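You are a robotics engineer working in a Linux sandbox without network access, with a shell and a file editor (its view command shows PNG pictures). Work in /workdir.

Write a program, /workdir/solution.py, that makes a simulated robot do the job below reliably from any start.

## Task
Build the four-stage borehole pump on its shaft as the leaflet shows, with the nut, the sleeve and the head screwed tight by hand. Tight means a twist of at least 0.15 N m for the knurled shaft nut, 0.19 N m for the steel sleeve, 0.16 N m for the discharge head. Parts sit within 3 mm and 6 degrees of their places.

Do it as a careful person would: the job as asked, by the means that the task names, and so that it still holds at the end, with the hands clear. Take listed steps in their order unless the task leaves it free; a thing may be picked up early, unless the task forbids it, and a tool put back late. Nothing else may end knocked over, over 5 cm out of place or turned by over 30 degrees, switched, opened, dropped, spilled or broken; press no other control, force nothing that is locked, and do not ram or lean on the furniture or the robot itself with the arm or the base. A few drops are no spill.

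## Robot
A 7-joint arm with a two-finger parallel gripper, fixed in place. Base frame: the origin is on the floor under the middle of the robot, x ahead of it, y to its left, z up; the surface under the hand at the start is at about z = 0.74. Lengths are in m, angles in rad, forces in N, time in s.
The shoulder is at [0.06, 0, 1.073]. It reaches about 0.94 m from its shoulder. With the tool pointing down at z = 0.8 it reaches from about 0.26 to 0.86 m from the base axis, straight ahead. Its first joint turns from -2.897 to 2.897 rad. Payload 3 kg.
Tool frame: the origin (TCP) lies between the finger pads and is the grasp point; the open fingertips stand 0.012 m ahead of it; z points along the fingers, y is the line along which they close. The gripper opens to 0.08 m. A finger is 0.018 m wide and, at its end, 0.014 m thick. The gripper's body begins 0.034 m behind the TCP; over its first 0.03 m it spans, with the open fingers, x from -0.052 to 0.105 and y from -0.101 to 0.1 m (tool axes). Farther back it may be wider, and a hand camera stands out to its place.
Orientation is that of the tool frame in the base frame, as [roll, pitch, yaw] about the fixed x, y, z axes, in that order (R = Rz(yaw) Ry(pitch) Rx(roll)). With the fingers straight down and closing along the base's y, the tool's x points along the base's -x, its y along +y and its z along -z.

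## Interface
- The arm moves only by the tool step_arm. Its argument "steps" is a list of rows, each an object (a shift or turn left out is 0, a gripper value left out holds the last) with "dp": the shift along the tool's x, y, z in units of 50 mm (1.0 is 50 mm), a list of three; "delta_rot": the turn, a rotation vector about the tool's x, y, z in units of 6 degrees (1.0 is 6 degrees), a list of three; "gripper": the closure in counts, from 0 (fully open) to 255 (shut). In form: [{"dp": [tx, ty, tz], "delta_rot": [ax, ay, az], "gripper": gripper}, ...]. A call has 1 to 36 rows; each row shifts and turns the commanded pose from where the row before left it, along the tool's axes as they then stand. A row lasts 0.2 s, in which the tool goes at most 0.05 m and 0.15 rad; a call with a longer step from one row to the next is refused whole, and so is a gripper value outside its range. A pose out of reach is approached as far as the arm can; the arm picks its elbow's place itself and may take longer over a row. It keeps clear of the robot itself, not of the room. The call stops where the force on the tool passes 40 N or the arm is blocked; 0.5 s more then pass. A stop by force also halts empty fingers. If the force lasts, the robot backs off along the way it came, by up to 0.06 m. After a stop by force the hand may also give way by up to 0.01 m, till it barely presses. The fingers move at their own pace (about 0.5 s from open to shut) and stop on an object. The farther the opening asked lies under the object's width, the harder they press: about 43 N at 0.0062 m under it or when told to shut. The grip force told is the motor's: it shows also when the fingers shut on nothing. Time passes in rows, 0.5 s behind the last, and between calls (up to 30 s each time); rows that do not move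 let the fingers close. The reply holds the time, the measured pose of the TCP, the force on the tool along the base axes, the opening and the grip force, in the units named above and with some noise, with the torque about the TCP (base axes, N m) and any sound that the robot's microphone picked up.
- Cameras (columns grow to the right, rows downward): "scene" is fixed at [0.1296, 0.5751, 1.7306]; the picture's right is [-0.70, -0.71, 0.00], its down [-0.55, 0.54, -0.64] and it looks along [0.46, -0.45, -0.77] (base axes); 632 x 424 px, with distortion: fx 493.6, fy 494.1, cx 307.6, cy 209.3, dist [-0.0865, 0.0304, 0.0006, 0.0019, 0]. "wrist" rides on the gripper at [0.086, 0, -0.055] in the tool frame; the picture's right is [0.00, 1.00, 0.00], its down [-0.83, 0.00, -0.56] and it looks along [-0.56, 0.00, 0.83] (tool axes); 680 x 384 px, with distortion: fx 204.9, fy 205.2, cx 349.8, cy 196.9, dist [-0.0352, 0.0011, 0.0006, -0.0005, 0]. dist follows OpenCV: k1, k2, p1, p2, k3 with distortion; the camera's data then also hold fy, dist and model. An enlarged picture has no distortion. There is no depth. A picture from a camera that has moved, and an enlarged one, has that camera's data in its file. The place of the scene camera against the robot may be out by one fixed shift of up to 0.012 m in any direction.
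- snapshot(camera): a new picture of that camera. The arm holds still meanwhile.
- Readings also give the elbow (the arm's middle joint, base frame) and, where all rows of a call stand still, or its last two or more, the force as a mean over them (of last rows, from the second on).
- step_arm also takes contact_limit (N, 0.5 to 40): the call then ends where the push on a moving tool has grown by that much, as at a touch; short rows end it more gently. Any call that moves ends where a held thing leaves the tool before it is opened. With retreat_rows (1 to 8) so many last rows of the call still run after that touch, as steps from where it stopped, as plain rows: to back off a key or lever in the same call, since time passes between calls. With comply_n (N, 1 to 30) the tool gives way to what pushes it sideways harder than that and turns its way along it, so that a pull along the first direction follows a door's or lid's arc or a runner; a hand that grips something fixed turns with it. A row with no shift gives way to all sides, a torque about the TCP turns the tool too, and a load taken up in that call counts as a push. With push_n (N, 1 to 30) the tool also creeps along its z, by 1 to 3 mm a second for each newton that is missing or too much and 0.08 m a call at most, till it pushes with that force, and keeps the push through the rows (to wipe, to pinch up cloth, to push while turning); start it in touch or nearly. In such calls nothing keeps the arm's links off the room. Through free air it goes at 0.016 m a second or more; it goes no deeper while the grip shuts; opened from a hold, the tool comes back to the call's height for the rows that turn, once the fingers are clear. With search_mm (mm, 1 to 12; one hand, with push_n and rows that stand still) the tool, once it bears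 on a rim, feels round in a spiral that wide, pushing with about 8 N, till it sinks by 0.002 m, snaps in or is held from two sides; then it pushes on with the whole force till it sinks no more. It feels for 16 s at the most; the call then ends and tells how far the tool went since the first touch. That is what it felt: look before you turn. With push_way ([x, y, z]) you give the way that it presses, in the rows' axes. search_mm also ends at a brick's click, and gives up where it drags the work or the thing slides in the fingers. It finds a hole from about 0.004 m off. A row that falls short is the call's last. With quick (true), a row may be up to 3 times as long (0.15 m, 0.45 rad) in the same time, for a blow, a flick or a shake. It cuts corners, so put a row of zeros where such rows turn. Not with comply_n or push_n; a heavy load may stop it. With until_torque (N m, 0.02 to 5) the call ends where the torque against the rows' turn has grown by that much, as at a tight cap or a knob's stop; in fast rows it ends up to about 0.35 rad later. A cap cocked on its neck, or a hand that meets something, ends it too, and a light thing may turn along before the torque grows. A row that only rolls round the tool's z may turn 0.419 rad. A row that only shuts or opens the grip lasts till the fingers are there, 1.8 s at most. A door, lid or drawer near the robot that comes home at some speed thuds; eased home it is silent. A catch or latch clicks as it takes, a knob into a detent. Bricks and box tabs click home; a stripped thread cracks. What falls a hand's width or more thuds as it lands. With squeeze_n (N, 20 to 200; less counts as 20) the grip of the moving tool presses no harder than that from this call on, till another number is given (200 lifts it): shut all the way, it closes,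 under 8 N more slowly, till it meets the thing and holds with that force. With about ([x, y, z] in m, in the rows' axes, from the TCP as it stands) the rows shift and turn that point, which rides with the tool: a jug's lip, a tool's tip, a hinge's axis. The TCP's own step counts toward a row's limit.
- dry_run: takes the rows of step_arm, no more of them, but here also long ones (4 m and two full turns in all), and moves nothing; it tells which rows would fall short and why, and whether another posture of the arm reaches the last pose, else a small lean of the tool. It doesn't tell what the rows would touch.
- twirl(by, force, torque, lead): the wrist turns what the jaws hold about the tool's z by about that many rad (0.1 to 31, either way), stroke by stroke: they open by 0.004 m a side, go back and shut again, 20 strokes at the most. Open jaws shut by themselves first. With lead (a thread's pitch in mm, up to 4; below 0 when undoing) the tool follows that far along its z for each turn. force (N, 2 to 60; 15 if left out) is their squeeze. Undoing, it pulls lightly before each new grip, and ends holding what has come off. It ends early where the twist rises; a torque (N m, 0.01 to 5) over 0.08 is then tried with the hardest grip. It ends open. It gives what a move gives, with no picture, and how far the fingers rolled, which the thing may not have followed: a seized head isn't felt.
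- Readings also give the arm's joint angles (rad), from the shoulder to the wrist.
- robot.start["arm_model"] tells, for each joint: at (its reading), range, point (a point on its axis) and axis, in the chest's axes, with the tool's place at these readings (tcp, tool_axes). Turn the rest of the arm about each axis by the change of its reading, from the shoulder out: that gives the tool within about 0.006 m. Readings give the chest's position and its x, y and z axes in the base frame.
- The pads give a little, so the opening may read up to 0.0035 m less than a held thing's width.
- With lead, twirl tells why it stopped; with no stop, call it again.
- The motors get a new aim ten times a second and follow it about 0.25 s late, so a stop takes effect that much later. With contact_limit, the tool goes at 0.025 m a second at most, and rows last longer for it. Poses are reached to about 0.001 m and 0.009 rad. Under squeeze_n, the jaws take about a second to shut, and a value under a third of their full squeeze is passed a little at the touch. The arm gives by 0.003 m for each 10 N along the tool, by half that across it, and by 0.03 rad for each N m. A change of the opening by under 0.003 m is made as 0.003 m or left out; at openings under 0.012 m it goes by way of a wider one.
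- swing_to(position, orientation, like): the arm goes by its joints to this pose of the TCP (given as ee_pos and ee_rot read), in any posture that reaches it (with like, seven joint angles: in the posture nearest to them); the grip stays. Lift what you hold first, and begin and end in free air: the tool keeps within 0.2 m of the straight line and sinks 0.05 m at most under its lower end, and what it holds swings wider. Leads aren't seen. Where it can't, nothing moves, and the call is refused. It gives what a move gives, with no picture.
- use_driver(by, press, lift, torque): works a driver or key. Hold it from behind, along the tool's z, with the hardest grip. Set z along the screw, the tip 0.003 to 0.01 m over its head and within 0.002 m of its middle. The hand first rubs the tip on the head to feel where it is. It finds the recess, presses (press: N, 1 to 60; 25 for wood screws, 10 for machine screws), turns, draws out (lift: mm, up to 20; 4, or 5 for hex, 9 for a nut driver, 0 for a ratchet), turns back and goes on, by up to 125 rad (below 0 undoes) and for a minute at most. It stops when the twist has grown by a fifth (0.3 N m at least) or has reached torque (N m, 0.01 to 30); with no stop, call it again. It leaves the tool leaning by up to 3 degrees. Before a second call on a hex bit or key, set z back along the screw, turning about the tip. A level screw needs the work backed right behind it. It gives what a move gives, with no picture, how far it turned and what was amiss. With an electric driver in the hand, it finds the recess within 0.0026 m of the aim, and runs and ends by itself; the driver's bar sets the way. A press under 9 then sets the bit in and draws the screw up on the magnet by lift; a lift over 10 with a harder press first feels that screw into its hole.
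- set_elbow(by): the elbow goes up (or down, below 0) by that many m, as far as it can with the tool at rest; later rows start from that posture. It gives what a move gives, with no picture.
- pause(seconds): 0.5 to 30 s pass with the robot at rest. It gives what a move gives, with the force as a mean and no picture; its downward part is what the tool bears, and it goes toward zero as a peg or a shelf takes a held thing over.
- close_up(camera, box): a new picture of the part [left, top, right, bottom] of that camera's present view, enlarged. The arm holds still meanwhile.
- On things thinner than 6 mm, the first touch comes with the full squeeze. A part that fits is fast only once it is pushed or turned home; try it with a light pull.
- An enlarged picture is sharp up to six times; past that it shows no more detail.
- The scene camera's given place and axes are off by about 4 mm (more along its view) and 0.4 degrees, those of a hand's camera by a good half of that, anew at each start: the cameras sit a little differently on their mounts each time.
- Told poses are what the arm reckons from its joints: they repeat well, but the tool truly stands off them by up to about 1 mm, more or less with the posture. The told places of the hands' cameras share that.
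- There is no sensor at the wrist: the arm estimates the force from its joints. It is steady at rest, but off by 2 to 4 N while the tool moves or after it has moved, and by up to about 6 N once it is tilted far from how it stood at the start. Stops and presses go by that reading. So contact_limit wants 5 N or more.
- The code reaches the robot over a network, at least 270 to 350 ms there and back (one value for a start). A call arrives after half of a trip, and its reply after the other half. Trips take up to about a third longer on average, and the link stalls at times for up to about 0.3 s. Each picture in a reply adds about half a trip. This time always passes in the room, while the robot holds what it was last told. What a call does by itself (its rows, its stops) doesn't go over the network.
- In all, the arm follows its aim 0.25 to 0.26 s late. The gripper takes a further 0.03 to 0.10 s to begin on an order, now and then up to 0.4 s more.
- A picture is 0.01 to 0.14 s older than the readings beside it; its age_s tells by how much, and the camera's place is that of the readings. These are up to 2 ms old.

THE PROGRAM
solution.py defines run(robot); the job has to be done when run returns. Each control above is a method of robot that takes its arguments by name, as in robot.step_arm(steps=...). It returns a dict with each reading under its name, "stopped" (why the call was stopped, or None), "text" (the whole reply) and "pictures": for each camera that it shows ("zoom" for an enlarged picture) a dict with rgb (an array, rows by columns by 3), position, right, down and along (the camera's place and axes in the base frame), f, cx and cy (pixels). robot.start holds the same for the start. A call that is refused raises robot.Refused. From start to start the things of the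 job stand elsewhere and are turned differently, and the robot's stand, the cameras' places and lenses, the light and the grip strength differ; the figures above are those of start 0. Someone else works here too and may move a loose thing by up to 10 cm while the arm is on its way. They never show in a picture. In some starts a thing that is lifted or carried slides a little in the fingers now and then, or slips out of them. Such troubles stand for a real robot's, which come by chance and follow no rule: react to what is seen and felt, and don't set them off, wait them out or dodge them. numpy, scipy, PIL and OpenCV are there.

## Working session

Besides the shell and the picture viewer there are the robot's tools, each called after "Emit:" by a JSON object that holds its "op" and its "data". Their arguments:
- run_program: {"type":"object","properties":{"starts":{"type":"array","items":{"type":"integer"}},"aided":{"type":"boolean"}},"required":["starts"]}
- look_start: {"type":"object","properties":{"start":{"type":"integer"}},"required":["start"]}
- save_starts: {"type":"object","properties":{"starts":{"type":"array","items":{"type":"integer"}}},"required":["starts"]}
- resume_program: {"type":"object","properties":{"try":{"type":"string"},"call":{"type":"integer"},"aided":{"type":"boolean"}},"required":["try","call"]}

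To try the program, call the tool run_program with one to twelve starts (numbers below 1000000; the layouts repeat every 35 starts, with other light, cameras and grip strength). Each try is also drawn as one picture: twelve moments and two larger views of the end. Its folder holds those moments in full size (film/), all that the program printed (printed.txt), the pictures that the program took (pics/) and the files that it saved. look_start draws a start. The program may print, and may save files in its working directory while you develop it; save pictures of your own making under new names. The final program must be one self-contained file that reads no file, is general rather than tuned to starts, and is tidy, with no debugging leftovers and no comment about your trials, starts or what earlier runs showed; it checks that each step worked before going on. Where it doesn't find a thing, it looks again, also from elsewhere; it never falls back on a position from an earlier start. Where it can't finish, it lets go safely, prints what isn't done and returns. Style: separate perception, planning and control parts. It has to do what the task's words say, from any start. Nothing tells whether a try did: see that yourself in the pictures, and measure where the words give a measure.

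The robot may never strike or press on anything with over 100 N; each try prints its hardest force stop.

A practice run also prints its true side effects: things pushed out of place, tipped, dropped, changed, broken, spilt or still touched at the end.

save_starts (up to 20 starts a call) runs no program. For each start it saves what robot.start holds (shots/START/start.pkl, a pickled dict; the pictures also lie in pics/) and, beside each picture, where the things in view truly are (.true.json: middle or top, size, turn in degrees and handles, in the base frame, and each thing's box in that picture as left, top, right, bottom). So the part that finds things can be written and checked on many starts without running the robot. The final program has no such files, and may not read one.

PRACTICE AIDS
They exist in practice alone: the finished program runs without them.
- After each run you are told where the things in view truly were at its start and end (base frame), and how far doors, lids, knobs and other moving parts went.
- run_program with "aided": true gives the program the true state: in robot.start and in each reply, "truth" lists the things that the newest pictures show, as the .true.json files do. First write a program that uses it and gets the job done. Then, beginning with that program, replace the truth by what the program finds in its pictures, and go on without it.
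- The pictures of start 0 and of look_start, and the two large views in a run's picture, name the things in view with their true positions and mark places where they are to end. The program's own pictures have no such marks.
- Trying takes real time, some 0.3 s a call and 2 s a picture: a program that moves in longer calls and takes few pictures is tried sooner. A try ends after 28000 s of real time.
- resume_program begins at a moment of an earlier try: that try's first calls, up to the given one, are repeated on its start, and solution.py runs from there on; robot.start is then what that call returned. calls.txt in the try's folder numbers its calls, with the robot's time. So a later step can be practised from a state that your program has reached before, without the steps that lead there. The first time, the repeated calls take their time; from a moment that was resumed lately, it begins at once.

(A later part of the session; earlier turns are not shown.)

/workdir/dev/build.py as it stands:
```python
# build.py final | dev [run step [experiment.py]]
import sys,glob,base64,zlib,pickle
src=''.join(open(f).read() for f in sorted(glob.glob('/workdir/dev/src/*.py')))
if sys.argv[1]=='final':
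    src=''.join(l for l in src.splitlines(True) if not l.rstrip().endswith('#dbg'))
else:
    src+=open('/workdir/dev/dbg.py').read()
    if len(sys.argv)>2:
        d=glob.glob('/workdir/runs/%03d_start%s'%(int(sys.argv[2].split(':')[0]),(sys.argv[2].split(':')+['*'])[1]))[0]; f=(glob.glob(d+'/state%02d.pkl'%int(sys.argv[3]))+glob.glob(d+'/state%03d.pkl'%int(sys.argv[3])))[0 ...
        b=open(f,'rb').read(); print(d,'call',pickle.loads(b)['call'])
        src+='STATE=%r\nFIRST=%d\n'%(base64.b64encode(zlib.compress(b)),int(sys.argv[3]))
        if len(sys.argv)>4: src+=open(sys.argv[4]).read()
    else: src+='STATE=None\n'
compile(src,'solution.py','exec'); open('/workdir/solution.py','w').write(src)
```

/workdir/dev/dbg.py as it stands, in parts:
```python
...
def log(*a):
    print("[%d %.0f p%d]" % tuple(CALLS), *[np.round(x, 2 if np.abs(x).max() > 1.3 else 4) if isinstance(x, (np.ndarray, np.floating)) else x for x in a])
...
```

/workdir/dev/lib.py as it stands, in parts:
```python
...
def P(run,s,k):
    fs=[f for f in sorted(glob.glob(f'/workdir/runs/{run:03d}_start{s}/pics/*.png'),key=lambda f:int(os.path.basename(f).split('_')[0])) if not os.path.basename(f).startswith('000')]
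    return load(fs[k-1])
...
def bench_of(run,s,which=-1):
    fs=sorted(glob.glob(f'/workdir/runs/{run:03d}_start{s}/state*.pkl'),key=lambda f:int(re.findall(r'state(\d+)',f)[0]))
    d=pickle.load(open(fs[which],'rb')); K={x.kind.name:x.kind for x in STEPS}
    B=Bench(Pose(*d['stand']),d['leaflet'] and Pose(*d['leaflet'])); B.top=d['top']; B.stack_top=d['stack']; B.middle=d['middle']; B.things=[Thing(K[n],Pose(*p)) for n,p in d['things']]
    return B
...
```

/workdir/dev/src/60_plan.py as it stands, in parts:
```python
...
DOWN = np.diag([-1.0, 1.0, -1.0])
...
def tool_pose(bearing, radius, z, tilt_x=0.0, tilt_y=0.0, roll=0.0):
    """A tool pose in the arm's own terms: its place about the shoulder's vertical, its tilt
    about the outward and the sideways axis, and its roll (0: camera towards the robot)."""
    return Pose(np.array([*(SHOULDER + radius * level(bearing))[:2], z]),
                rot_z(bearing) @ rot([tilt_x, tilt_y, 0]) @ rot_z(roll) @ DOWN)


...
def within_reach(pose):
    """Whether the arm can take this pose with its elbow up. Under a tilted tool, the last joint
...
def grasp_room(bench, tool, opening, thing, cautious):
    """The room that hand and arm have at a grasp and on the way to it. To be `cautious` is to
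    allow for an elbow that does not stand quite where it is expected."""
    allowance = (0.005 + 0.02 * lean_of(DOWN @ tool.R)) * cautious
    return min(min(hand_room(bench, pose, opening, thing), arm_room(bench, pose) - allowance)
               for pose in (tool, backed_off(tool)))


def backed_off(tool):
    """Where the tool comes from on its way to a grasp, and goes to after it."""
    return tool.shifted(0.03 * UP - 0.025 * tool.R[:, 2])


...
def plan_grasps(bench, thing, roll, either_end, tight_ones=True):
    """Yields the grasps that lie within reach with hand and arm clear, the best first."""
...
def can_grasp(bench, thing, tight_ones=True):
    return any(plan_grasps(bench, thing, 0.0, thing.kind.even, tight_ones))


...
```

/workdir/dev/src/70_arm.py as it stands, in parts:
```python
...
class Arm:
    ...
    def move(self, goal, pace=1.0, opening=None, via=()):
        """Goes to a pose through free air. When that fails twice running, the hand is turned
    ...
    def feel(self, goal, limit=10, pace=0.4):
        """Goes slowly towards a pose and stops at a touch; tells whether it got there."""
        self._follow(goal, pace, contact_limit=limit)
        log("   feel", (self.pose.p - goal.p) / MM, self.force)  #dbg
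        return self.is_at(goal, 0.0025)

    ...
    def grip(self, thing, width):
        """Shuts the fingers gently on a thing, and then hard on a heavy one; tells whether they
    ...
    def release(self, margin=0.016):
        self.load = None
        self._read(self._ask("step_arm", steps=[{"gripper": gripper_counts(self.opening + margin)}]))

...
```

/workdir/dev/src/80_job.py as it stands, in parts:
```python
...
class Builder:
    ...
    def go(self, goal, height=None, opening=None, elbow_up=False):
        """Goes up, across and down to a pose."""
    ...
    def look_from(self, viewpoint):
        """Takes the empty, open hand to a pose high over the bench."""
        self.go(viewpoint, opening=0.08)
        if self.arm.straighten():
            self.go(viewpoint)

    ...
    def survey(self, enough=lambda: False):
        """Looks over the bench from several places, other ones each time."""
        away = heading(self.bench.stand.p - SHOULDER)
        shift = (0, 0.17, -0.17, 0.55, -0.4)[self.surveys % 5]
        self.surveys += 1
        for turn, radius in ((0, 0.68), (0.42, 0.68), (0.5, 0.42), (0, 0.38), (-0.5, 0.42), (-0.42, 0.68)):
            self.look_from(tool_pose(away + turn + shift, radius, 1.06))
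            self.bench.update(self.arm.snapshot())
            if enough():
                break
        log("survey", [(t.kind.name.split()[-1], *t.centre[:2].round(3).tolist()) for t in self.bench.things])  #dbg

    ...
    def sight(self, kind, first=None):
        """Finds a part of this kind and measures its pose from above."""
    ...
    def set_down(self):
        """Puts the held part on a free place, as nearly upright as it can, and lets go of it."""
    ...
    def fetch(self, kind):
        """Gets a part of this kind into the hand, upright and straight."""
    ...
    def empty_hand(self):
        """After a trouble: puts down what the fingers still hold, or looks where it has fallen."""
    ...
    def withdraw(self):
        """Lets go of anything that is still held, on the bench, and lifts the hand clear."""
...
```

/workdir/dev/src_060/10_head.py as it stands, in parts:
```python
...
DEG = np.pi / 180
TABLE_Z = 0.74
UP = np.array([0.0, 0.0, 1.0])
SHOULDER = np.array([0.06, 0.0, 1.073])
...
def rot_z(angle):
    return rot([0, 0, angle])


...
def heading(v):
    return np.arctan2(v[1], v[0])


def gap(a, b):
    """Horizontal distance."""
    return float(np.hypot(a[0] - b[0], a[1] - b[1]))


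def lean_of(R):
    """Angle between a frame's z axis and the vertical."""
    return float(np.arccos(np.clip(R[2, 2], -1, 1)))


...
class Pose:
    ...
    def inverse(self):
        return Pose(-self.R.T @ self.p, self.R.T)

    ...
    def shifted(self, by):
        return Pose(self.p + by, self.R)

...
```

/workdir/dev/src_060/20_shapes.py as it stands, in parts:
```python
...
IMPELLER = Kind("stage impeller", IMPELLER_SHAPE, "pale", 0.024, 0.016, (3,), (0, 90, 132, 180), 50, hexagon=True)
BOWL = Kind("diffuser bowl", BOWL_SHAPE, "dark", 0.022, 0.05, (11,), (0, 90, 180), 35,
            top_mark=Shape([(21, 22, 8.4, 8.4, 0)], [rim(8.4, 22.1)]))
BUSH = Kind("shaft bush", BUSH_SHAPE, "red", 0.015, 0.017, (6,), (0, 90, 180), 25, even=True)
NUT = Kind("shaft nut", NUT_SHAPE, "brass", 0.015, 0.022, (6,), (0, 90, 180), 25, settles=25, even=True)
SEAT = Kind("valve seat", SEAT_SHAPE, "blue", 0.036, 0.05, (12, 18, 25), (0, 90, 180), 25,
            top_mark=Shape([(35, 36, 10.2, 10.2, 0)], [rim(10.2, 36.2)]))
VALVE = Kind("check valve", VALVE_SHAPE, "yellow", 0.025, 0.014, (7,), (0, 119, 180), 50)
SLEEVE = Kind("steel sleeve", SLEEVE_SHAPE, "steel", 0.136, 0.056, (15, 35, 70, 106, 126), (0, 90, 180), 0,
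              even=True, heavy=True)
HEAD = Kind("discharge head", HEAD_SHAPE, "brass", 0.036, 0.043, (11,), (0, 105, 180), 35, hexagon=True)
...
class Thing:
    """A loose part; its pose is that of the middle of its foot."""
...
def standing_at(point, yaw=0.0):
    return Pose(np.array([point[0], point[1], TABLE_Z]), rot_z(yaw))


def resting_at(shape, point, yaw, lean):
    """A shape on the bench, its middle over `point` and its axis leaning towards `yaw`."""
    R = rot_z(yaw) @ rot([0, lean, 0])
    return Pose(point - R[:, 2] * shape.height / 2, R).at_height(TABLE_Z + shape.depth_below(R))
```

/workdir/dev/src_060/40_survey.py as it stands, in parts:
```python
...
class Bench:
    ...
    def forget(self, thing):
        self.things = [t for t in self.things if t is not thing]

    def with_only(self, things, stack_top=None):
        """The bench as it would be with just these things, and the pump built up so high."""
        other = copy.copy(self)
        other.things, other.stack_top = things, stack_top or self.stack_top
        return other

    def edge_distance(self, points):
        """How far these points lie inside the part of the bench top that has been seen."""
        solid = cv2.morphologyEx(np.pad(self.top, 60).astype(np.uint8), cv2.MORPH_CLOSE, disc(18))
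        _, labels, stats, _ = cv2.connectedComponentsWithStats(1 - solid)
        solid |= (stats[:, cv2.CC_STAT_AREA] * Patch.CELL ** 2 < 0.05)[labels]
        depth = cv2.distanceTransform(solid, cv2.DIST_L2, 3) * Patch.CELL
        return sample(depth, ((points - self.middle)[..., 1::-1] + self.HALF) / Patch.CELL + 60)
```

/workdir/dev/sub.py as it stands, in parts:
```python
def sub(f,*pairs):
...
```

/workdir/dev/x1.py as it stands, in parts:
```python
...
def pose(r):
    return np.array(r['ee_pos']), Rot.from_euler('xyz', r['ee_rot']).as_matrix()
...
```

```bash
cd /workdir; cat > /tmp/q.py <<'E'
exec(open('/workdir/dev/lib.py').read())
import time
for run,s in [(62,20),(62,23),(62,25)]+[(58,s) for s in range(105,230)]:
    if not glob.glob(f'/workdir/runs/{run:03d}_start{s}'): continue
    B=bench_of(run,s,0)
    away=heading(B.stand.p-SHOULDER)
    pts=np.array([tool_pose(away+a,r,TABLE_Z).p for r in np.arange(.1,.5,.01) for a in np.arange(-1,1,.05)])
    d=B.edge_distance(pts); rr=np.hypot(*(pts-SHOULDER)[:,:2].T)
    print(run,s,'nearest top',rr[d>0].min().round(2),'nearest part',round(min(gap(t.centre,SHOULDER) for t in B.things),2))
B=bench_of(62,20,0)
for kind in (IMPELLER,BOWL,BUSH,NUT,SEAT,VALVE,HEAD):
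    out=[]
    for r in (.2,.22,.24,.26,.28,.3,.32):
        t=Thing(kind,standing_at(tool_pose(.1,r,TABLE_Z).p,.3)); t0=time.time()
        g=next(plan_grasps(B.with_only([t]),t,0,kind.even),None)
        out.append('-' if g is None else '%d/%.1f/%.0fs'%(lean_of(DOWN@g.tool.R)/DEG,g.cost,time.time()-t0))
    print(kind.name,out)
for kind in (IMPELLER,BOWL,BUSH,NUT,SEAT,VALVE,HEAD,SLEEVE):
  for lean in kind.rests[1:]:
    out=[]
    for r in (.22,.26,.3):
        n=0
        for yaw in np.arange(0,360,45)*DEG:
            t=Thing(kind,resting_at(kind.shape,tool_pose(.1,r,TABLE_Z).p,yaw,lean*DEG))
            n+=can_grasp(B.with_only([t]),t)
        out.append(n)
    print(kind.name,lean,out)
E
python3 /tmp/q.py
```

```text
62 20 nearest top 0.23 nearest part 0.32
62 23 nearest top 0.23 nearest part 0.33
62 25 nearest top 0.25 nearest part 0.47
58 156 nearest top 0.23 nearest part 0.41
58 157 nearest top 0.26 nearest part 0.49
58 158 nearest top 0.23 nearest part 0.43
58 159 nearest top 0.23 nearest part 0.4
58 175 nearest top 0.24 nearest part 0.39
58 176 nearest top 0.26 nearest part 0.41
58 177 nearest top 0.23 nearest part 0.38
58 178 nearest top 0.23 nearest part 0.38
58 179 nearest top 0.26 nearest part 0.44
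58 180 nearest top 0.26 nearest part 0.37
58 181 nearest top 0.23 nearest part 0.33
58 182 nearest top 0.23 nearest part 0.38
stage impeller ['30/2.8/0s', '25/2.7/0s', '20/2.6/0s', '15/2.4/0s', '10/2.3/0s', '5/2.1/0s', '0/0.0/0s']
diffuser bowl ['30/2.8/0s', '25/2.7/0s', '20/2.6/0s', '15/2.4/0s', '10/2.3/0s', '5/2.1/0s', '0/0.0/0s']
shaft bush ['30/3.0/0s', '25/2.8/0s', '20/2.6/0s', '15/2.5/0s', '10/2.3/0s', '5/2.1/0s', '0/0.0/0s']
shaft nut ['30/3.0/0s', '25/2.8/0s', '20/2.6/0s', '15/2.5/0s', '10/2.3/0s', '5/2.1/0s', '0/0.0/0s']
valve seat ['30/2.8/0s', '25/2.7/0s', '20/2.6/0s', '15/2.4/0s', '10/2.3/0s', '5/2.1/0s', '0/0.0/0s']
check valve ['30/2.8/0s', '25/2.7/0s', '20/2.6/0s', '15/2.4/0s', '10/2.3/0s', '5/2.1/0s', '0/0.0/0s']
discharge head ['30/2.8/0s', '25/2.7/0s', '20/2.6/0s', '15/2.4/0s', '10/2.3/0s', '5/2.1/0s', '0/0.0/0s']
stage impeller 90 [8, 8, 8]
stage impeller 132 [8, 8, 8]
stage impeller 180 [8, 8, 8]
diffuser bowl 90 [8, 8, 8]
diffuser bowl 180 [8, 8, 8]
shaft bush 90 [6, 8, 8]
shaft bush 180 [8, 8, 8]
shaft nut 90 [6, 8, 8]
shaft nut 180 [8, 8, 8]
valve seat 90 [8, 8, 8]
valve seat 180 [8, 8, 8]
check valve 119 [6, 8, 8]
check valve 180 [8, 8, 8]
discharge head 105 [8, 8, 8]
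discharge head 180 [8, 8, 8]
steel sleeve 90 [8, 8, 8]
steel sleeve 180 [8, 8, 8]
```

```bash
cd /workdir; cat > /tmp/e.py <<'E'
exec(open('/workdir/dev/sub.py').read())
sub('80_job.py',
('''        shift = (0, 0.17, -0.17, 0.55, -0.4)[self.surveys % 5]
''','''        shift, inward = ((0, 0), (0.17, 0.06), (-0.17, 0), (0.55, 0.06), (-0.4, 0.06))[self.surveys % 5]
'''),
('''            self.look_from(tool_pose(away + turn + shift, radius, 1.06))
''','''            self.look_from(tool_pose(away + turn + shift, radius - inward * (radius < 0.5), 1.06))
'''))
E
python3 /tmp/e.py; cat > dev/exp/near.py <<'E'
def experiment(b):
    arm = b.arm
    away = heading(b.bench.stand.p - SHOULDER)
    jobs = [(NUT, -0.45, 0.285), (BOWL, -0.1, 0.265), (BUSH, 0.15, 0.25), (HEAD, 0.45, 0.30)]
    for kind, turn, r in jobs:
        GUARD[0] = GUARD[1]
        thing = b.sight(kind)
        target = Thing(kind, standing_at(tool_pose(turn, r, TABLE_Z).p, 0.0))
        g = next(g for g in plan_grasps(b.bench.with_only([target]), target, 0.0, kind.even))
        rel = target.pose.inverse() @ g.tool
        for extra in (0, 60, -60, 120, -120):
            tool = thing.pose @ Pose(np.zeros(3), rot_z(60 * DEG * round((heading(thing.centre - SHOULDER) - turn - heading(thing.pose.R[:, 0])) / (60 * DEG)) + extra * DEG)) @ rel
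            if within_reach(tool) and grasp_room(b.bench, tool, g.opening, thing, True) > 0.003: break
        else:
            print("no grasp for", kind.name); continue
        b.go(backed_off(tool), opening=g.opening)
        arm.feel(tool); arm.grip(thing, g.width); b.bench.forget(thing)
        b.go(g.tool.shifted(0.025 * UP)); arm.feel(g.tool.shifted(-0.001 * UP)); arm.release(); arm.move(backed_off(arm.pose), 0.4)
        log("PUT", kind.name, target.centre, arm.joints)
    b.bench.things = [t for t in b.bench.things if t.kind is not BOWL]
    b.surveys = 0
    b.survey()
    b.survey()
    for kind, turn, r in jobs:
        GUARD[0] = GUARD[1]
        log("FETCH", kind.name)
        b.bench.things = [t for t in b.bench.things if t.kind is not BOWL or gap(t.centre, SHOULDER) < 0.33 or kind is not BOWL]
        try:
            b.fetch(kind); b.set_down()
        except Trouble as t:
            log("TROUBLE", t); b.empty_hand()
    b.withdraw()
E
python3 dev/build.py dev 62:20 30 dev/exp/near.py
```

```text
/workdir/runs/062_start20 call 30
```

Emit:
{"op": "resume_program", "data": {"try": "062_start20", "call": 30}}

```text
start 20: the program ran to its end; ended at 447 s after 201 calls; force stops 0; side effects: none; picture: runs/070_start20/film.png
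truly, at the start (base frame, m): stage impeller middle [0.561, 0.053, 0.751], turned 78.0 degrees; diffuser bowl middle [0.619, -0.214, 0.751], turned 137.0 degrees; stage impeller middle [0.752, 0.122, 0.751], turned 101.0 degrees; diffuser bowl middle [0.52, -0.374, 0.751], turned -149.0 degrees; stage impeller middle [0.38, 0.031, 0.751], turned -29.0 degrees; diffuser bowl middle [0.502, -0.154, 0.751], turned -27.0 degrees; stage impeller middle [0.774, -0.053, 0.751], turned -89.0 degrees; diffuser bowl middle [0.478, -0.026, 0.751], turned -172.0 degrees; shaft bush middle [0.576, 0.131, 0.746], turned 162.0 degrees; valve seat middle [0.583, 0.286, 0.758], turned 157.0 degrees; check valve middle [0.63, 0.125, 0.752], turned 162.0 degrees; knurled shaft nut middle [0.791, 0.03, 0.746], turned -5.0 degrees; steel sleeve middle [0.667, -0.41, 0.768], turned -84.0 degrees; discharge head middle [0.788, -0.15, 0.759], turned 65.0 degrees
truly, at the end (base frame, m): stage impeller middle [0.561, 0.053, 0.751], turned 78.0 degrees; diffuser bowl middle [0.619, -0.214, 0.751], turned 137.0 degrees; stage impeller middle [0.752, 0.122, 0.751], turned 101.0 degrees; diffuser bowl middle [0.52, -0.374, 0.751], turned -149.0 degrees; stage impeller middle [0.38, 0.031, 0.751], turned -29.0 degrees; diffuser bowl middle [0.502, -0.154, 0.751], turned -27.0 degrees; stage impeller middle [0.774, -0.053, 0.751], turned -89.0 degrees; diffuser bowl middle [0.474, 0.165, 0.751], turned -99.0 degrees; shaft bush middle [0.423, 0.337, 0.746], turned 173.0 degrees; valve seat middle [0.583, 0.286, 0.758], turned 157.0 degrees; check valve middle [0.63, 0.125, 0.752], turned 162.0 degrees; knurled shaft nut middle [0.41, -0.276, 0.746], turned -74.0 degrees; steel sleeve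 middle [0.667, -0.41, 0.768], turned -84.0 degrees; discharge head middle [0.397, 0.251, 0.759], turned 96.0 degrees
1] 0 [0.98, 0.98, 0.55]
[217 419 p39]   grasp [ 0.6433  0.4201  0.776   0.      0.     -0.2917] True 0.061 0.0
[220 426 p40]   hover [-0.2438 -0.3265] 0.96
[221 430 p40]    feel [-0.0066  0.1108 -0.2   ] [-2.1 -1.9  2. ]
[222 432 p40]    grip 0.0421 21.1
[223 432 p40]   set down [ 0.6422  0.4199  0.7759  0.      0.     -0.5238] 0
[227 438 p41]   in hand [-0.0419 -0.2049  0.3457] [-0.012   0.4067  0.267 ] 0.97
[228 441 p41]    feel [ 0.619  -0.5081  0.8595] [-1.3 -0.1  1.2]
END [231, 447.2, 41]
```

```bash
cd /workdir; cat runs/070*/printed.txt | grep -v "settle\|feel\|grip\|changed by as much\|in hand" | cut -c1-420
```

```text
[33 62 p2]   look shaft nut [0.7913 0.0305 0.746 ] [-0.93 -1.79] 0 [0.93, 0.93]
[43 88 p2] PUT shaft nut [ 0.3166 -0.124   0.746 ] [-0.12 -0.   -0.33  2.94  0.04  0.38  0.04]
[46 92 p3]   look diffuser bowl [ 0.4785 -0.025   0.751 ] [-1.1252 -1.2682] 0 [0.87, 0.87, 0.67]
[56 115 p3] PUT diffuser bowl [ 0.3237 -0.0265  0.751 ] [ 0.06 -0.04 -0.16  2.94 -0.06  0.51 -0.05]
[59 120 p4]   look shaft bush [0.5763 0.131  0.7459] [-0.22 -1.3 ] 0 [1.0, 1.0]
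[69 143 p4] PUT shaft bush [0.3072 0.0374 0.7459] [ 0.15 -0.01  0.01  2.93 -0.05  0.57 -0.06]
[72 149 p5]   look discharge head [ 0.7888 -0.1493  0.7592] [3.39 1.35] 0 [0.94, 0.94, 0.54]
[81 174 p5] PUT discharge head [0.3301 0.1305 0.7592] [ 0.25 -0.09  0.22  2.97  0.04  0.34 -0.1 ]
[94 200 p11] survey [('seat', 0.591, 0.298), ('valve', 0.627, 0.122), ('bowl', 0.324, -0.026), ('impeller', 0.744, 0.118), ('impeller', 0.38, 0.03), ('nut', 0.317, -0.125), ('bowl', 0.504, -0.154), ('impeller', 0.556, 0.048), ('sleeve', 0.667, -0.411), ('bowl', 0.52, -0.376), ('bowl', 0.62, -0.212), ('impeller', 0.77, -0.058)]
[106 224 p17] survey [('seat', 0.59, 0.288), ('head', 0.329, 0.128), ('bush', 0.306, 0.036), ('valve', 0.625, 0.122), ('bowl', 0.522, -0.376), ('bowl', 0.504, -0.154), ('bowl', 0.324, -0.026), ('impeller', 0.556, 0.05), ('impeller', 0.378, 0.028), ('nut', 0.318, -0.124), ('sleeve', 0.667, -0.411), ('bowl', 0.62, -0.214), ('impeller', 0.75, 0.116), ('impeller', 0.77, -0.056)]
[106 224 p17] FETCH shaft nut
[108 229 p18]   look shaft nut [ 0.3181 -0.1232  0.746 ] [0.4815 0.7707] 0 [1.0, 1.0]
[109 229 p18]   grasp [-0.4453  0.286   0.7554 -0.0129  0.1741  0.0738] False 0.04 2.3
[112 235 p19]   hover [-0.9703  0.0232] 0.93
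[115 240 p19]   set down [-0.667   0.4451  0.7556  0.      0.176  -0.    ] 0
[124 256 p21]   look shaft nut [ 0.4102 -0.2741  0.746 ] [ 0.071  -0.4044] 0 [0.97, 0.95]
[125 256 p21]   grasp [-0.6641  0.4447  0.755   0.     -0.     -0.1282] True 0.04 0.0
[127 260 p22]   hover [-0.3961  0.1467] 0.97
[130 265 p22]   set down [-0.667   0.4445  0.7554  0.      0.004  -0.    ] 0
[135 274 p23] FETCH diffuser bowl
[138 281 p24]   look diffuser bowl [ 0.3236 -0.0259  0.751 ] [ 0.0148 -0.0851] 0 [0.85, 0.85, 0.79]
[139 281 p24]   grasp [-0.0978  0.2649  0.762  -0.2712  0.2198  0.8896] False 0.068 2.5
[142 287 p25]   hover [-0.111 -0.323] 0.85
[145 292 p25]   set down [ 0.38  0.45  0.76 -0.35 -0.    1.57] 0
[155 311 p27]   look diffuser bowl [0.4746 0.1646 0.751 ] [ 0.0931 -0.2438] 0 [0.86, 0.86, 0.81]
[156 311 p27]   grasp [ 0.38  0.45  0.76  0.   -0.    1.45] True 0.068 0.0
[158 315 p28]   hover [-0.0796  0.3211] 0.87
[161 321 p28]   set down [ 0.38  0.44  0.76 -0.    0.    1.57] 0
[166 330 p29] FETCH shaft bush
[169 335 p30]   look shaft bush [0.3061 0.0373 0.7459] [0.433  0.8733] 0 [0.97, 0.97]
[170 335 p30]   grasp [ 0.1503  0.2489  0.7567  0.301   0.3159 -0.7611] False 0.035 3.2
[173 344 p31]   hover [-0.6856  0.2493] 0.97
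[176 349 p31]   set down [ 0.7474  0.4948  0.7575  0.3769  0.2172 -1.0479] 0
[186 368 p33]   look shaft bush [0.4244 0.3364 0.7459] [0.38   0.0628] 0 [1.0, 1.0]
[187 368 p33]   grasp [ 0.7456  0.4959  0.755  -0.     -0.     -0.9305] True 0.035 0.0
[189 371 p34]   hover [-0.1258 -0.0226] 0.93
[192 376 p34]   set down [ 0.746   0.4952  0.7549 -0.0035 -0.002  -1.0465] 0
[197 385 p35] FETCH discharge head
[200 390 p36]   look discharge head [0.3295 0.13   0.7592] [0.54 1.98] 0 [0.95, 0.95, 0.58]
[201 390 p36]   grasp [ 0.4493  0.2992  0.776   0.0548  0.0679 -0.6795] False 0.061 2.2
[204 397 p37]   hover [-0.2444 -0.1295] 0.96
[207 403 p37]   set down [ 0.6423  0.4199  0.7759  0.044   0.0762 -0.5239] 0
[216 419 p39]   look discharge head [0.3962 0.252  0.7592] [0.2188 0.2091] 0 [0.98, 0.98, 0.55]
[217 419 p39]   grasp [ 0.6433  0.4201  0.776   0.      0.     -0.2917] True 0.061 0.0
[220 426 p40]   hover [-0.2438 -0.3265] 0.96
[223 432 p40]   set down [ 0.6422  0.4199  0.7759  0.      0.     -0.5238] 0
END [231, 447.2, 41]                                                                                                                                                                                                                                                                                                                                                                                                                
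```

```bash
cd /workdir; python3 dev/build.py dev
```

```text
(no output)
```

Emit:
{"op": "run_program", "data": {"starts": [55,56,57,58,59,60,61,62,63,64,90,93]}}

```text
start 55: the program ran to its end; ended at 1609 s after 662 calls; force stops 1, the hardest at 40 N; side effects: none; picture: runs/071_start55/film.png
truly, at the start (base frame, m): stage impeller middle [0.561, 0.053, 0.751], turned 78.0 degrees; diffuser bowl middle [0.619, -0.214, 0.751], turned 137.0 degrees; stage impeller middle [0.752, 0.122, 0.751], turned 101.0 degrees; diffuser bowl middle [0.52, -0.374, 0.751], turned -149.0 degrees; stage impeller middle [0.38, 0.031, 0.751], turned -29.0 degrees; diffuser bowl middle [0.502, -0.154, 0.751], turned -27.0 degrees; stage impeller middle [0.774, -0.053, 0.751], turned -89.0 degrees; diffuser bowl middle [0.478, -0.026, 0.751], turned -172.0 degrees; shaft bush middle [0.576, 0.131, 0.746], turned 162.0 degrees; valve seat middle [0.583, 0.286, 0.758], turned 157.0 degrees; check valve middle [0.63, 0.125, 0.752], turned 162.0 degrees; knurled shaft nut middle [0.791, 0.03, 0.746], turned -5.0 degrees; steel sleeve middle [0.667, -0.41, 0.768], turned -84.0 degrees; discharge head middle [0.788, -0.15, 0.759], turned 65.0 degrees
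truly, at the end (base frame, m): valve seat middle [0.604, -0.051, 0.899], turned 128.0 degrees; check valve middle [0.604, -0.051, 0.925], turned 148.0 degrees; steel sleeve middle [0.605, -0.05, 0.856], turned -36.0 degrees; discharge head middle [0.605, -0.05, 0.939], turned 41.0 degrees; leaflet middle [0.963, -0.057, 0.873], turned -85.0 degrees
0.319   0.3216] 0.4342331400342186 0.97
[657 1580 p134]    feel [ 0.362   0.0026 -0.5216] [-1.8  0.7 -1.2]
[658 1581 p134]    settle [ 0.062   0.1026 -0.2216] [ 0.038   0.2845 -0.0742]
[659 1605 p134]    ! the twist at the wrist rose to the torque asked for None [ 0.6049 -0.0509  0.9549] [-0.3  0.5 -0.9] 0.0653 
[659 1605 p134]    twirl [ 0.6049 -0.0509  0.9549] 0.0653 1.204 3
[661 1607 p135]   on pump [-0.044   0.2681 -0.2376] 0.27784947259686543 0.97
The pump is built.
END [662, 1608.9, 135]

start 56: the program ran to its end; ended at 1061 s after 426 calls; force stops 0; side effects: none; picture: runs/071_start56/film.png
truly, at the start (base frame, m): stage impeller middle [0.588, 0.086, 0.751], turned -36.0 degrees; diffuser bowl middle [0.463, -0.094, 0.751], turned -156.0 degrees; stage impeller middle [0.727, 0.07, 0.751], turned -169.0 degrees; diffuser bowl middle [0.462, -0.265, 0.751], turned 95.0 degrees; stage impeller middle [0.634, -0.154, 0.751], turned -175.0 degrees; diffuser bowl middle [0.437, 0.042, 0.751], turned -8.0 degrees; stage impeller middle [0.68, 0.251, 0.751], turned 10.0 degrees; diffuser bowl middle [0.631, -0.233, 0.751], turned 5.0 degrees; shaft bush middle [0.567, 0.363, 0.746], turned -179.0 degrees; valve seat middle [0.51, 0.281, 0.758], turned -15.0 degrees; check valve middle [0.432, 0.196, 0.752], turned 50.0 degrees; knurled shaft nut middle [0.698, -0.168, 0.746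], turned -4.0 degrees; steel sleeve middle [0.72, -0.398, 0.768], turned 142.0 degrees; discharge head middle [0.765, -0.165, 0.759], turned 64.0 degrees
truly, at the end (base frame, m): valve seat middle [0.605, -0.049, 0.899], turned -54.0 degrees; check valve middle [0.605, -0.049, 0.925], turned 28.0 degrees; steel sleeve middle [0.605, -0.05, 0.856], turned -94.0 degrees; discharge head middle [0.605, -0.05, 0.939], turned 70.0 degrees; leaflet middle [0.94, -0.047, 0.873], turned -89.0 degrees
p [0.0732 0.0603 0.5724] 0.21590376206580011 0.95
[420 1030 p85]    feel [ 0.4371 -0.0914  0.2276] [0.  0.4 0.9]
[422 1032 p85]    settle [ 0.5371 -0.0914 -0.4724] [ 0.1061 -0.3625  0.3985]
[423 1057 p85]    ! the twist at the wrist rose to the torque asked for None [ 0.6052 -0.0495  0.9545] [-0.2  0.5  0. ] 0.0652 
[423 1057 p85]    twirl [ 0.6052 -0.0495  0.9545] 0.0652 1.466 3
[425 1058 p86]   on pump [-0.2983  0.0114  0.348 ] 0.3475375073357917 0.97
The pump is built.
END [426, 1060.8, 86]

start 57: the program ran to its end; ended at 1984 s after 749 calls; force stops 1, the hardest at 65 N; side effects: none; picture: runs/071_start57/film.png
truly, at the start (base frame, m): stage impeller middle [0.586, 0.268, 0.751], turned -29.0 degrees; diffuser bowl middle [0.654, -0.014, 0.751], turned -106.0 degrees; stage impeller middle [0.446, 0.265, 0.751], turned 53.0 degrees; diffuser bowl middle [0.516, 0.091, 0.751], turned -145.0 degrees; stage impeller middle [0.783, 0.327, 0.751], turned -143.0 degrees; diffuser bowl middle [0.553, -0.099, 0.751], turned -174.0 degrees; stage impeller middle [0.719, 0.213, 0.751], turned 10.0 degrees; diffuser bowl middle [0.615, -0.2, 0.751], turned -171.0 degrees; shaft bush middle [0.742, -0.172, 0.746], turned 164.0 degrees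; valve seat middle [0.826, 0.239, 0.758], turned -8.0 degrees; check valve middle [0.475, 0.196, 0.752], turned -159.0 degrees; knurled shaft nut middle [0.716, -0.003, 0.746], turned 107.0 degrees; steel sleeve middle [0.772, -0.3, 0.768], turned 4.0 degrees; discharge head middle [0.796, -0.062, 0.759], turned -10.0 degrees
truly, at the end (base frame, m): valve seat middle [0.655, 0.101, 0.899], turned -11.0 degrees; check valve middle [0.655, 0.101, 0.925], turned -177.0 degrees; steel sleeve middle [0.655, 0.1, 0.856], turned -55.0 degrees; discharge head middle [0.655, 0.1, 0.939], turned 10.0 degrees; leaflet middle [1.016, 0.182, 0.873], turned -81.0 degrees
0.1379  0.0309  0.2055] 0.16087621549308195 0.95
[744 1956 p154]    feel [-0.2811 -0.5783  1.0945] [1.5 2.2 1.6]
[745 1957 p154]    settle [-0.1811  0.3217 -0.3055] [-0.0073  0.2355  0.039 ]
[746 1980 p154]    ! the twist at the wrist rose to the torque asked for None [0.6549 0.1004 0.9544] [-0.3  1.3  0.5] 0.0644 
[746 1980 p154]    twirl [0.6549 0.1004 0.9544] 0.0644 1.117 3
[748 1982 p155]   on pump [-0.1466  0.0044  0.0364] 0.33602960247741204 0.94
The pump is built.
END [749, 1983.8, 155]

start 58: the program ran to its end; ended at 1511 s after 592 calls; force stops 0; side effects: none; picture: runs/071_start58/film.png
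truly, at the start (base frame, m): stage impeller middle [0.384, 0.081, 0.751], turned -39.0 degrees; diffuser bowl middle [0.654, 0.254, 0.751], turned -21.0 degrees; stage impeller middle [0.386, 0.211, 0.751], turned -101.0 degrees; diffuser bowl middle [0.606, -0.203, 0.751], turned -100.0 degrees; stage impeller middle [0.534, 0.136, 0.751], turned -62.0 degrees; diffuser bowl middle [0.56, -0.122, 0.751], turned -164.0 degrees; stage impeller middle [0.732, 0.358, 0.751], turned -74.0 degrees; diffuser bowl middle [0.706, -0.241, 0.751], turned -46.0 degrees; shaft bush middle [0.526, -0.038, 0.746], turned -173.0 degrees; valve seat middle [0.849, 0.255, 0.758], turned 178.0 degrees; check valve middle [0.633, 0.173, 0.752], turned -73.0 degrees; knurled shaft nut middle [0.702, 0.153, 0.746], turned 155.0 degrees; steel sleeve middle [0.428, -0.202, 0.768], turned -94.0 degrees; discharge head middle [0.648, -0.095, 0.759], turned 30.0 degrees
truly, at the end (base frame, m): valve seat middle [0.605, 0.05, 0.899], turned 178.0 degrees; check valve middle [0.605, 0.05, 0.925], turned -82.0 degrees; steel sleeve middle [0.605, 0.05, 0.856], turned 161.0 degrees; discharge head middle [0.605, 0.05, 0.939], turned 42.0 degrees; leaflet middle [0.972, -0.013, 0.873], turned -83.0 degrees
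42  -0.2305  0.1459] 0.43221962146104215 0.95
[583 1489 p116]    feel [ 0.7233 -0.0764 -0.0459] [ 0.5 -0.9 -0.6]
[588 1495 p116]    settle [-0.0767 -0.7764  0.0541] [ 0.1459 -0.2853  0.0431]
[589 1506 p116]    ! the twist at the wrist rose to the torque asked for None [0.6046 0.0502 0.9552] [ 0.9 -1.  -2.3] 0.0646 
[589 1506 p116]    twirl [0.6046 0.0502 0.9552] 0.0646 0.017 2
[591 1508 p117]   on pump [ 0.1631 -0.2246  0.0839] 0.39010481807409486 0.94
The pump is built.
END [592, 1510.4, 117]

start 59: the program ran to its end; ended at 1639 s after 631 calls; force stops 0; side effects: none; picture: runs/071_start59/film.png
truly, at the start (base frame, m): stage impeller middle [0.506, 0.372, 0.751], turned 55.0 degrees; diffuser bowl middle [0.491, 0.193, 0.751], turned 175.0 degrees; stage impeller middle [0.422, 0.686, 0.751], turned -47.0 degrees; diffuser bowl middle [0.858, 0.277, 0.751], turned -73.0 degrees; stage impeller middle [0.526, 0.585, 0.751], turned -66.0 degrees; diffuser bowl middle [0.627, 0.38, 0.751], turned 173.0 degrees; stage impeller middle [0.35, 0.541, 0.751], turned 48.0 degrees; diffuser bowl middle [0.423, 0.353, 0.751], turned -69.0 degrees; shaft bush middle [0.687, 0.454, 0.746], turned 108.0 degrees; valve seat middle [0.353, 0.738, 0.758], turned -73.0 degrees; check valve middle [0.604, 0.556, 0.752], turned 70.0 degrees; knurled shaft nut middle [0.67, 0.597, 0.746], turned 174.0 degrees; steel sleeve middle [0.692, 0.242, 0.768], turned 131.0 degrees; discharge head middle [0.735, 0.342, 0.759], turned 31.0 degrees
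truly, at the end (base frame, m): valve seat middle [0.534, 0.464, 0.899], turned -87.0 degrees; check valve middle [0.534, 0.464, 0.925], turned 50.0 degrees; steel sleeve middle [0.534, 0.463, 0.856], turned 7.0 degrees; discharge head middle [0.534, 0.463, 0.939], turned 46.0 degrees; leaflet middle [0.804, 0.672, 0.873], turned -47.0 degrees
p [ 0.132  -0.0628  0.1528] 0.45768530317501677 0.92
[626 1609 p125]    feel [-0.0128 -0.2688  0.3472] [0.8 0.1 1.7]
[627 1610 p125]    settle [-0.2128 -0.4688 -0.7528] [-0.3332  0.462   0.3809]
[628 1635 p125]    ! the twist at the wrist rose to the torque asked for None [0.5338 0.4634 0.9548] [ 2.2 -0.6  1.1] 0.064 
[628 1635 p125]    twirl [0.5338 0.4634 0.9548] 0.064 0.716 3
[630 1636 p126]   on pump [-0.1114  0.3311  0.1281] 0.274364310082868 0.97
The pump is built.
END [631, 1638.8, 126]

start 60: the program ran to its end; ended at 1587 s after 662 calls; force stops 1, the hardest at 40 N; side effects: none; picture: runs/071_start60/film.png
truly, at the start (base frame, m): stage impeller middle [0.017, 0.549, 0.751], turned -90.0 degrees; diffuser bowl middle [0.447, 0.503, 0.751], turned -85.0 degrees; stage impeller middle [-0.045, 0.709, 0.751], turned 60.0 degrees; diffuser bowl middle [0.326, 0.421, 0.751], turned 57.0 degrees; stage impeller middle [0.252, 0.525, 0.751], turned 33.0 degrees; diffuser bowl middle [-0.105, 0.575, 0.751], turned 49.0 degrees; stage impeller middle [0.259, 0.752, 0.751], turned -134.0 degrees; diffuser bowl middle [0.189, 0.454, 0.751], turned 82.0 degrees; shaft bush middle [0.372, 0.63, 0.746], turned -17.0 degrees; valve seat middle [0.055, 0.766, 0.758], turned -120.0 degrees; check valve middle [-0.192, 0.6, 0.752], turned -35.0 degrees; knurled shaft nut middle [0.102, 0.692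, 0.746], turned -79.0 degrees; steel sleeve middle [0.391, 0.742, 0.768], turned -39.0 degrees; discharge head middle [0.251, 0.649, 0.759], turned -167.0 degrees
truly, at the end (base frame, m): valve seat middle [0.149, 0.605, 0.899], turned -125.0 degrees; check valve middle [0.15, 0.605, 0.925], turned -61.0 degrees; steel sleeve middle [0.15, 0.605, 0.856], turned 31.0 degrees; discharge head middle [0.15, 0.605, 0.939], turned -160.0 degrees; leaflet middle [0.195, 0.964, 0.873], turned 7.0 degrees
0.2175 0.2034 0.3091] 0.44643313684480734 0.93
[657 1558 p123]    feel [ 0.1794 -0.1627  0.1909] [ 2.2 -0.1  0.6]
[658 1558 p123]    settle [ 0.0794 -0.1627  0.3909] [-0.0889 -0.0205 -0.0148]
[659 1583 p123]    ! the twist at the wrist rose to the torque asked for None [0.1498 0.6048 0.9555] [ 1.5  0.3 -0.4] 0.0652 
[659 1583 p123]    twirl [0.1498 0.6048 0.9555] 0.0652 1.92 3
[661 1584 p124]   on pump [-0.2366 -0.0605 -0.0881] 0.47908061116017314 0.96
The pump is built.
END [662, 1586.6, 124]

start 61: the program ran to its end; ended at 1732 s after 697 calls; force stops 0; side effects: none; picture: runs/071_start61/film.png
truly, at the start (base frame, m): stage impeller middle [0.391, 0.652, 0.751], turned -128.0 degrees; diffuser bowl middle [0.405, 0.327, 0.751], turned -87.0 degrees; stage impeller middle [0.513, 0.753, 0.751], turned -144.0 degrees; diffuser bowl middle [0.528, 0.227, 0.751], turned -83.0 degrees; stage impeller middle [0.46, 0.678, 0.751], turned -52.0 degrees; diffuser bowl middle [0.535, 0.609, 0.751], turned -15.0 degrees; stage impeller middle [0.608, 0.535, 0.751], turned 60.0 degrees; diffuser bowl middle [0.737, 0.42, 0.751], turned 57.0 degrees; shaft bush middle [0.573, 0.376, 0.746], turned 127.0 degrees; valve seat middle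 [0.43, 0.778, 0.758], turned 89.0 degrees; check valve middle [0.565, 0.694, 0.752], turned -1.0 degrees; knurled shaft nut middle [0.442, 0.585, 0.746], turned -71.0 degrees; steel sleeve middle [0.829, 0.201, 0.768], turned -34.0 degrees; discharge head middle [0.665, 0.377, 0.759], turned -123.0 degrees
truly, at the end (base frame, m): valve seat middle [0.534, 0.463, 0.899], turned 55.0 degrees; check valve middle [0.534, 0.463, 0.925], turned -11.0 degrees; steel sleeve middle [0.534, 0.463, 0.856], turned -175.0 degrees; discharge head middle [0.534, 0.463, 0.939], turned -95.0 degrees; leaflet middle [0.779, 0.685, 0.873], turned -45.0 degrees
 [ 0.4099 -0.0823  0.5551] 0.3728479077458418 0.95
[692 1702 p139]    feel [-0.1012  0.1933 -0.6551] [-1.   1.1  0.2]
[693 1703 p139]    settle [0.2988 0.2933 0.8449] [ 0.3258 -0.3356 -0.075 ]
[694 1728 p139]    ! the twist at the wrist rose to the torque asked for None [0.5338 0.4635 0.9557] [-1.6  1.  -0.2] 0.0651 
[694 1728 p139]    twirl [0.5338 0.4635 0.9557] 0.0651 1.92 3
[696 1730 p140]   on pump [ 0.033   0.3832 -0.1728] 0.4082647164227038 0.96
The pump is built.
END [697, 1731.8, 140]

start 62: the program ran to its end; ended at 1395 s after 614 calls; force stops 0; side effects: none; picture: runs/071_start62/film.png
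truly, at the start (base frame, m): stage impeller middle [0.516, 0.307, 0.751], turned -31.0 degrees; diffuser bowl middle [0.496, -0.146, 0.751], turned 2.0 degrees; stage impeller middle [0.556, 0.144, 0.751], turned -160.0 degrees; diffuser bowl middle [0.649, -0.165, 0.751], turned 96.0 degrees; stage impeller middle [0.799, 0.087, 0.751], turned 104.0 degrees; diffuser bowl middle [0.486, -0.357, 0.751], turned -128.0 degrees; stage impeller middle [0.463, 0.114, 0.751], turned 174.0 degrees; diffuser bowl middle [0.687, 0.05, 0.751], turned -68.0 degrees; shaft bush middle [0.674, 0.307, 0.746], turned -173.0 degrees; valve seat middle [0.648, 0.149, 0.758], turned 71.0 degrees; check valve middle [0.767, 0.182, 0.752], turned -8.0 degrees; knurled shaft nut middle [0.707, -0.114, 0.746], turned -157.0 degrees; steel sleeve middle [0.73, -0.36, 0.768], turned 73.0 degrees; discharge head middle [0.802, -0.166, 0.759], turned 171.0 degrees
truly, at the end (base frame, m): diffuser bowl middle [0.605, -0.051, 0.848], turned 13.0 degrees; diffuser bowl middle [0.605, -0.05, 0.804], turned 111.0 degrees; diffuser bowl middle [0.605, -0.05, 0.87], turned -101.0 degrees; diffuser bowl middle [0.606, -0.05, 0.826], turned -76.0 degrees; valve seat middle [0.605, -0.05, 0.899], turned 53.0 degrees; check valve middle [0.605, -0.051, 0.925], turned -47.0 degrees; discharge head middle [0.481, 0.143, 0.759], turned -162.0 degrees; leaflet middle [0.966, 0.027, 0.873], turned -91.0 degrees
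p_arm", steps=rows[first:first + ROWS_PER_CALL], **options))
               ~~~~~~~~~^^^^^^^^^^^^^^^^^^^^^^^^^^^^^^^^^^^^^^^^^^^^^^^^^^^^^^^^^^^^^^^^
  File "solution.py", line 1412, in _ask
    return getattr(self.robot, control)(**arguments)
           ~~~~~~~~~~~~~~~~~~~~~~~~~~~~^^^^^^^^^^^^^
  File "solution.py", line 2188, in f
    if GUARD[1] > 4 + GUARD[0]: raise RuntimeError("guard")
                                ^^^^^^^^^^^^^^^^^^^^^^^^^^^
RuntimeError: guard

END [615, 1394.7, 147]

start 63: the program ran to its end; ended at 1586 s after 620 calls; force stops 0; side effects: none; picture: runs/071_start63/film.png
truly, at the start (base frame, m): stage impeller middle [0.571, 0.564, 0.751], turned -78.0 degrees; diffuser bowl middle [0.5, 0.249, 0.751], turned -12.0 degrees; stage impeller middle [0.398, 0.443, 0.751], turned 58.0 degrees; diffuser bowl middle [0.64, 0.219, 0.751], turned 104.0 degrees; stage impeller middle [0.452, 0.618, 0.751], turned -59.0 degrees; diffuser bowl middle [0.815, 0.224, 0.751], turned 87.0 degrees; stage impeller middle [0.409, 0.554, 0.751], turned -149.0 degrees; diffuser bowl middle [0.909, 0.163, 0.751], turned -165.0 degrees; shaft bush middle [0.453, 0.394, 0.746], turned 36.0 degrees; valve seat middle [0.599, 0.477, 0.758], turned 126.0 degrees; check valve middle [0.446, 0.32, 0.752], turned -64.0 degrees; knurled shaft nut middle [0.489, 0.437, 0.746], turned -72.0 degrees; steel sleeve middle [0.743, 0.079, 0.768], turned 19.0 degrees; discharge head middle [0.73, 0.319, 0.759], turned -97.0 degrees
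truly, at the end (base frame, m): valve seat middle [0.57, 0.357, 0.899], turned 123.0 degrees; check valve middle [0.569, 0.357, 0.925], turned -63.0 degrees; steel sleeve middle [0.569, 0.357, 0.856], turned 9.0 degrees; discharge head middle [0.569, 0.357, 0.939], turned -85.0 degrees; leaflet middle [0.788, 0.633, 0.873], turned -40.0 degrees
.2082  0.0919 -0.2737] 0.2585621391693611 0.96
[614 1566 p121]    feel [-0.4416 -0.1088  0.3737] [ 0.1  1.2 -1.1]
[615 1567 p121]    settle [ 0.3584  0.0912 -0.4263] [ 0.3149 -0.2086  0.2714]
[616 1580 p121]    ! the twist at the wrist rose to the torque asked for None [0.5699 0.356  0.9541] [-0.8  1.6  0.3] 0.0644 
[616 1580 p121]    twirl [0.5699 0.356  0.9541] 0.0644 0.192 2
[619 1584 p122]   on pump [ 0.0752 -0.0835 -0.2882] 0.3032874553183612 0.95
The pump is built.
END [620, 1585.8, 122]

start 64: the program ran to its end; ended at 1119 s after 453 calls; force stops 0; side effects: none; picture: runs/071_start64/film.png
truly, at the start (base frame, m): stage impeller middle [0.532, 0.092, 0.751], turned 113.0 degrees; diffuser bowl middle [0.502, -0.097, 0.751], turned -50.0 degrees; stage impeller middle [0.815, -0.008, 0.751], turned 124.0 degrees; diffuser bowl middle [0.613, -0.18, 0.751], turned -64.0 degrees; stage impeller middle [0.738, 0.238, 0.751], turned -32.0 degrees; diffuser bowl middle [0.523, 0.0, 0.751], turned 48.0 degrees; stage impeller middle [0.741, 0.031, 0.751], turned -138.0 degrees; diffuser bowl middle [0.718, -0.351, 0.751], turned -123.0 degrees; shaft bush middle [0.607, 0.05, 0.746], turned -118.0 degrees; valve seat middle [0.684, 0.164, 0.758], turned 83.0 degrees; check valve middle [0.847, 0.188, 0.752], turned 81.0 degrees; knurled shaft nut middle [0.753, -0.057, 0.746], turned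 -31.0 degrees; steel sleeve middle [0.51, -0.267, 0.768], turned 70.0 degrees; discharge head middle [0.778, -0.207, 0.759], turned 113.0 degrees
truly, at the end (base frame, m): valve seat middle [0.655, -0.049, 0.899], turned 63.0 degrees; check valve middle [0.654, -0.049, 0.925], turned 71.0 degrees; steel sleeve middle [0.655, -0.05, 0.856], turned -86.0 degrees; discharge head middle [0.655, -0.05, 0.939], turned 120.0 degrees; leaflet middle [1.009, 0.047, 0.873], turned -83.0 degrees
64  -0.2565  0.5658] 0.43096892032134165 0.96
[448 1100 p96]    feel [ 0.2023 -0.5056 -0.0658] [-2.1 -0.1  0.1]
[449 1101 p96]    settle [ 0.1023 -0.1056 -0.1658] [ 0.0181  0.3398 -0.0172]
[450 1115 p96]    ! the twist at the wrist rose to the torque asked for None [ 0.6548 -0.05    0.9554] [-1.2 -0.4 -0.4] 0.0645 
[450 1115 p96]    twirl [ 0.6548 -0.05    0.9554] 0.0645 0.646 2
[452 1117 p97]   on pump [ 0.0502 -0.291   0.572 ] 0.40651184550195973 0.97
The pump is built.
END [453, 1119.2, 97]

start 90: the program ran to its end; ended at 1523 s after 593 calls; force stops 0; side effects: none; picture: runs/071_start90/film.png
truly, at the start (base frame, m): stage impeller middle [0.561, 0.053, 0.751], turned 78.0 degrees; diffuser bowl middle [0.619, -0.214, 0.751], turned 137.0 degrees; stage impeller middle [0.752, 0.123, 0.751], turned 101.0 degrees; diffuser bowl middle [0.52, -0.373, 0.751], turned -149.0 degrees; stage impeller middle [0.38, 0.031, 0.751], turned -29.0 degrees; diffuser bowl middle [0.502, -0.153, 0.751], turned -27.0 degrees; stage impeller middle [0.774, -0.053, 0.751], turned -89.0 degrees; diffuser bowl middle [0.478, -0.025, 0.751], turned -172.0 degrees; shaft bush middle [0.575, 0.131, 0.746], turned 162.0 degrees; valve seat middle [0.583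, 0.287, 0.758], turned 157.0 degrees; check valve middle [0.63, 0.125, 0.752], turned 162.0 degrees; knurled shaft nut middle [0.791, 0.03, 0.746], turned -5.0 degrees; steel sleeve middle [0.667, -0.409, 0.768], turned -84.0 degrees; discharge head middle [0.788, -0.15, 0.759], turned 65.0 degrees
truly, at the end (base frame, m): valve seat middle [0.605, -0.05, 0.899], turned 127.0 degrees; check valve middle [0.604, -0.05, 0.925], turned 139.0 degrees; steel sleeve middle [0.605, -0.05, 0.856], turned -38.0 degrees; discharge head middle [0.605, -0.05, 0.939], turned 59.0 degrees; leaflet middle [0.963, -0.057, 0.873], turned -85.0 degrees
.0183  0.3465] 0.40070343211367415 0.97
[587 1494 p119]    feel [-0.5555 -0.4533 -0.4465] [-2.9  1.5 -1.4]
[589 1496 p119]    settle [-0.3555  0.3467  0.0535] [-0.2266 -0.0413 -0.0751]
[590 1519 p119]    ! the twist at the wrist rose to the torque asked for None [ 0.6049 -0.0501  0.9554] [-3.1 -0.3  0.4] 0.0652 
[590 1519 p119]    twirl [ 0.6049 -0.0501  0.9554] 0.0652 0.593 3
[592 1521 p120]   on pump [ 0.1745  0.0291 -0.0443] 0.30481411694802213 0.98
The pump is built.
END [593, 1522.9, 120]

start 93: the program ran to its end; ended at 1805 s after 735 calls; force stops 0; side effects: none; picture: runs/071_start93/film.png
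truly, at the start (base frame, m): stage impeller middle [0.384, 0.081, 0.751], turned -39.0 degrees; diffuser bowl middle [0.654, 0.254, 0.751], turned -21.0 degrees; stage impeller middle [0.386, 0.211, 0.751], turned -101.0 degrees; diffuser bowl middle [0.606, -0.203, 0.751], turned -100.0 degrees; stage impeller middle [0.534, 0.136, 0.751], turned -62.0 degrees; diffuser bowl middle [0.56, -0.122, 0.751], turned -164.0 degrees; stage impeller middle [0.732, 0.358, 0.751], turned -74.0 degrees; diffuser bowl middle [0.706, -0.241, 0.751], turned -46.0 degrees; shaft bush middle [0.526, -0.038, 0.746], turned -173.0 degrees; valve seat middle [0.849, 0.255, 0.758], turned 178.0 degrees; check valve middle [0.633, 0.173, 0.752], turned -73.0 degrees; knurled shaft nut middle [0.702, 0.153, 0.746], turned 155.0 degrees; steel sleeve middle [0.428, -0.202, 0.768], turned -94.0 degrees; discharge head middle [0.648, -0.095, 0.759], turned 30.0 degrees
truly, at the end (base frame, m): valve seat middle [0.605, 0.05, 0.899], turned 173.0 degrees; check valve middle [0.605, 0.049, 0.925], turned -83.0 degrees; steel sleeve middle [0.605, 0.05, 0.856], turned -153.0 degrees; discharge head middle [0.605, 0.05, 0.939], turned -141.0 degrees; leaflet middle [0.972, -0.013, 0.873], turned -83.0 degrees
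.1199 -0.0988  0.3497] 0.3371476306855894 0.95
[727 1772 p145]    feel [-0.1339 -0.46    0.2503] [ 0.5 -1.3 -1.8]
[731 1776 p145]    settle [-0.2339  0.34    0.5503] [ 0.2162  0.209  -0.1111]
[732 1801 p145]    ! the twist at the wrist rose to the torque asked for None [0.6057 0.0498 0.9555] [-0.7 -1.  -0.8] 0.0648 
[732 1801 p145]    twirl [0.6057 0.0498 0.9555] 0.0648 1.222 3
[734 1803 p146]   on pump [-0.1219  0.1774 -0.0697] 0.3065400256957573 0.95
The pump is built.
END [735, 1804.9, 146]
```

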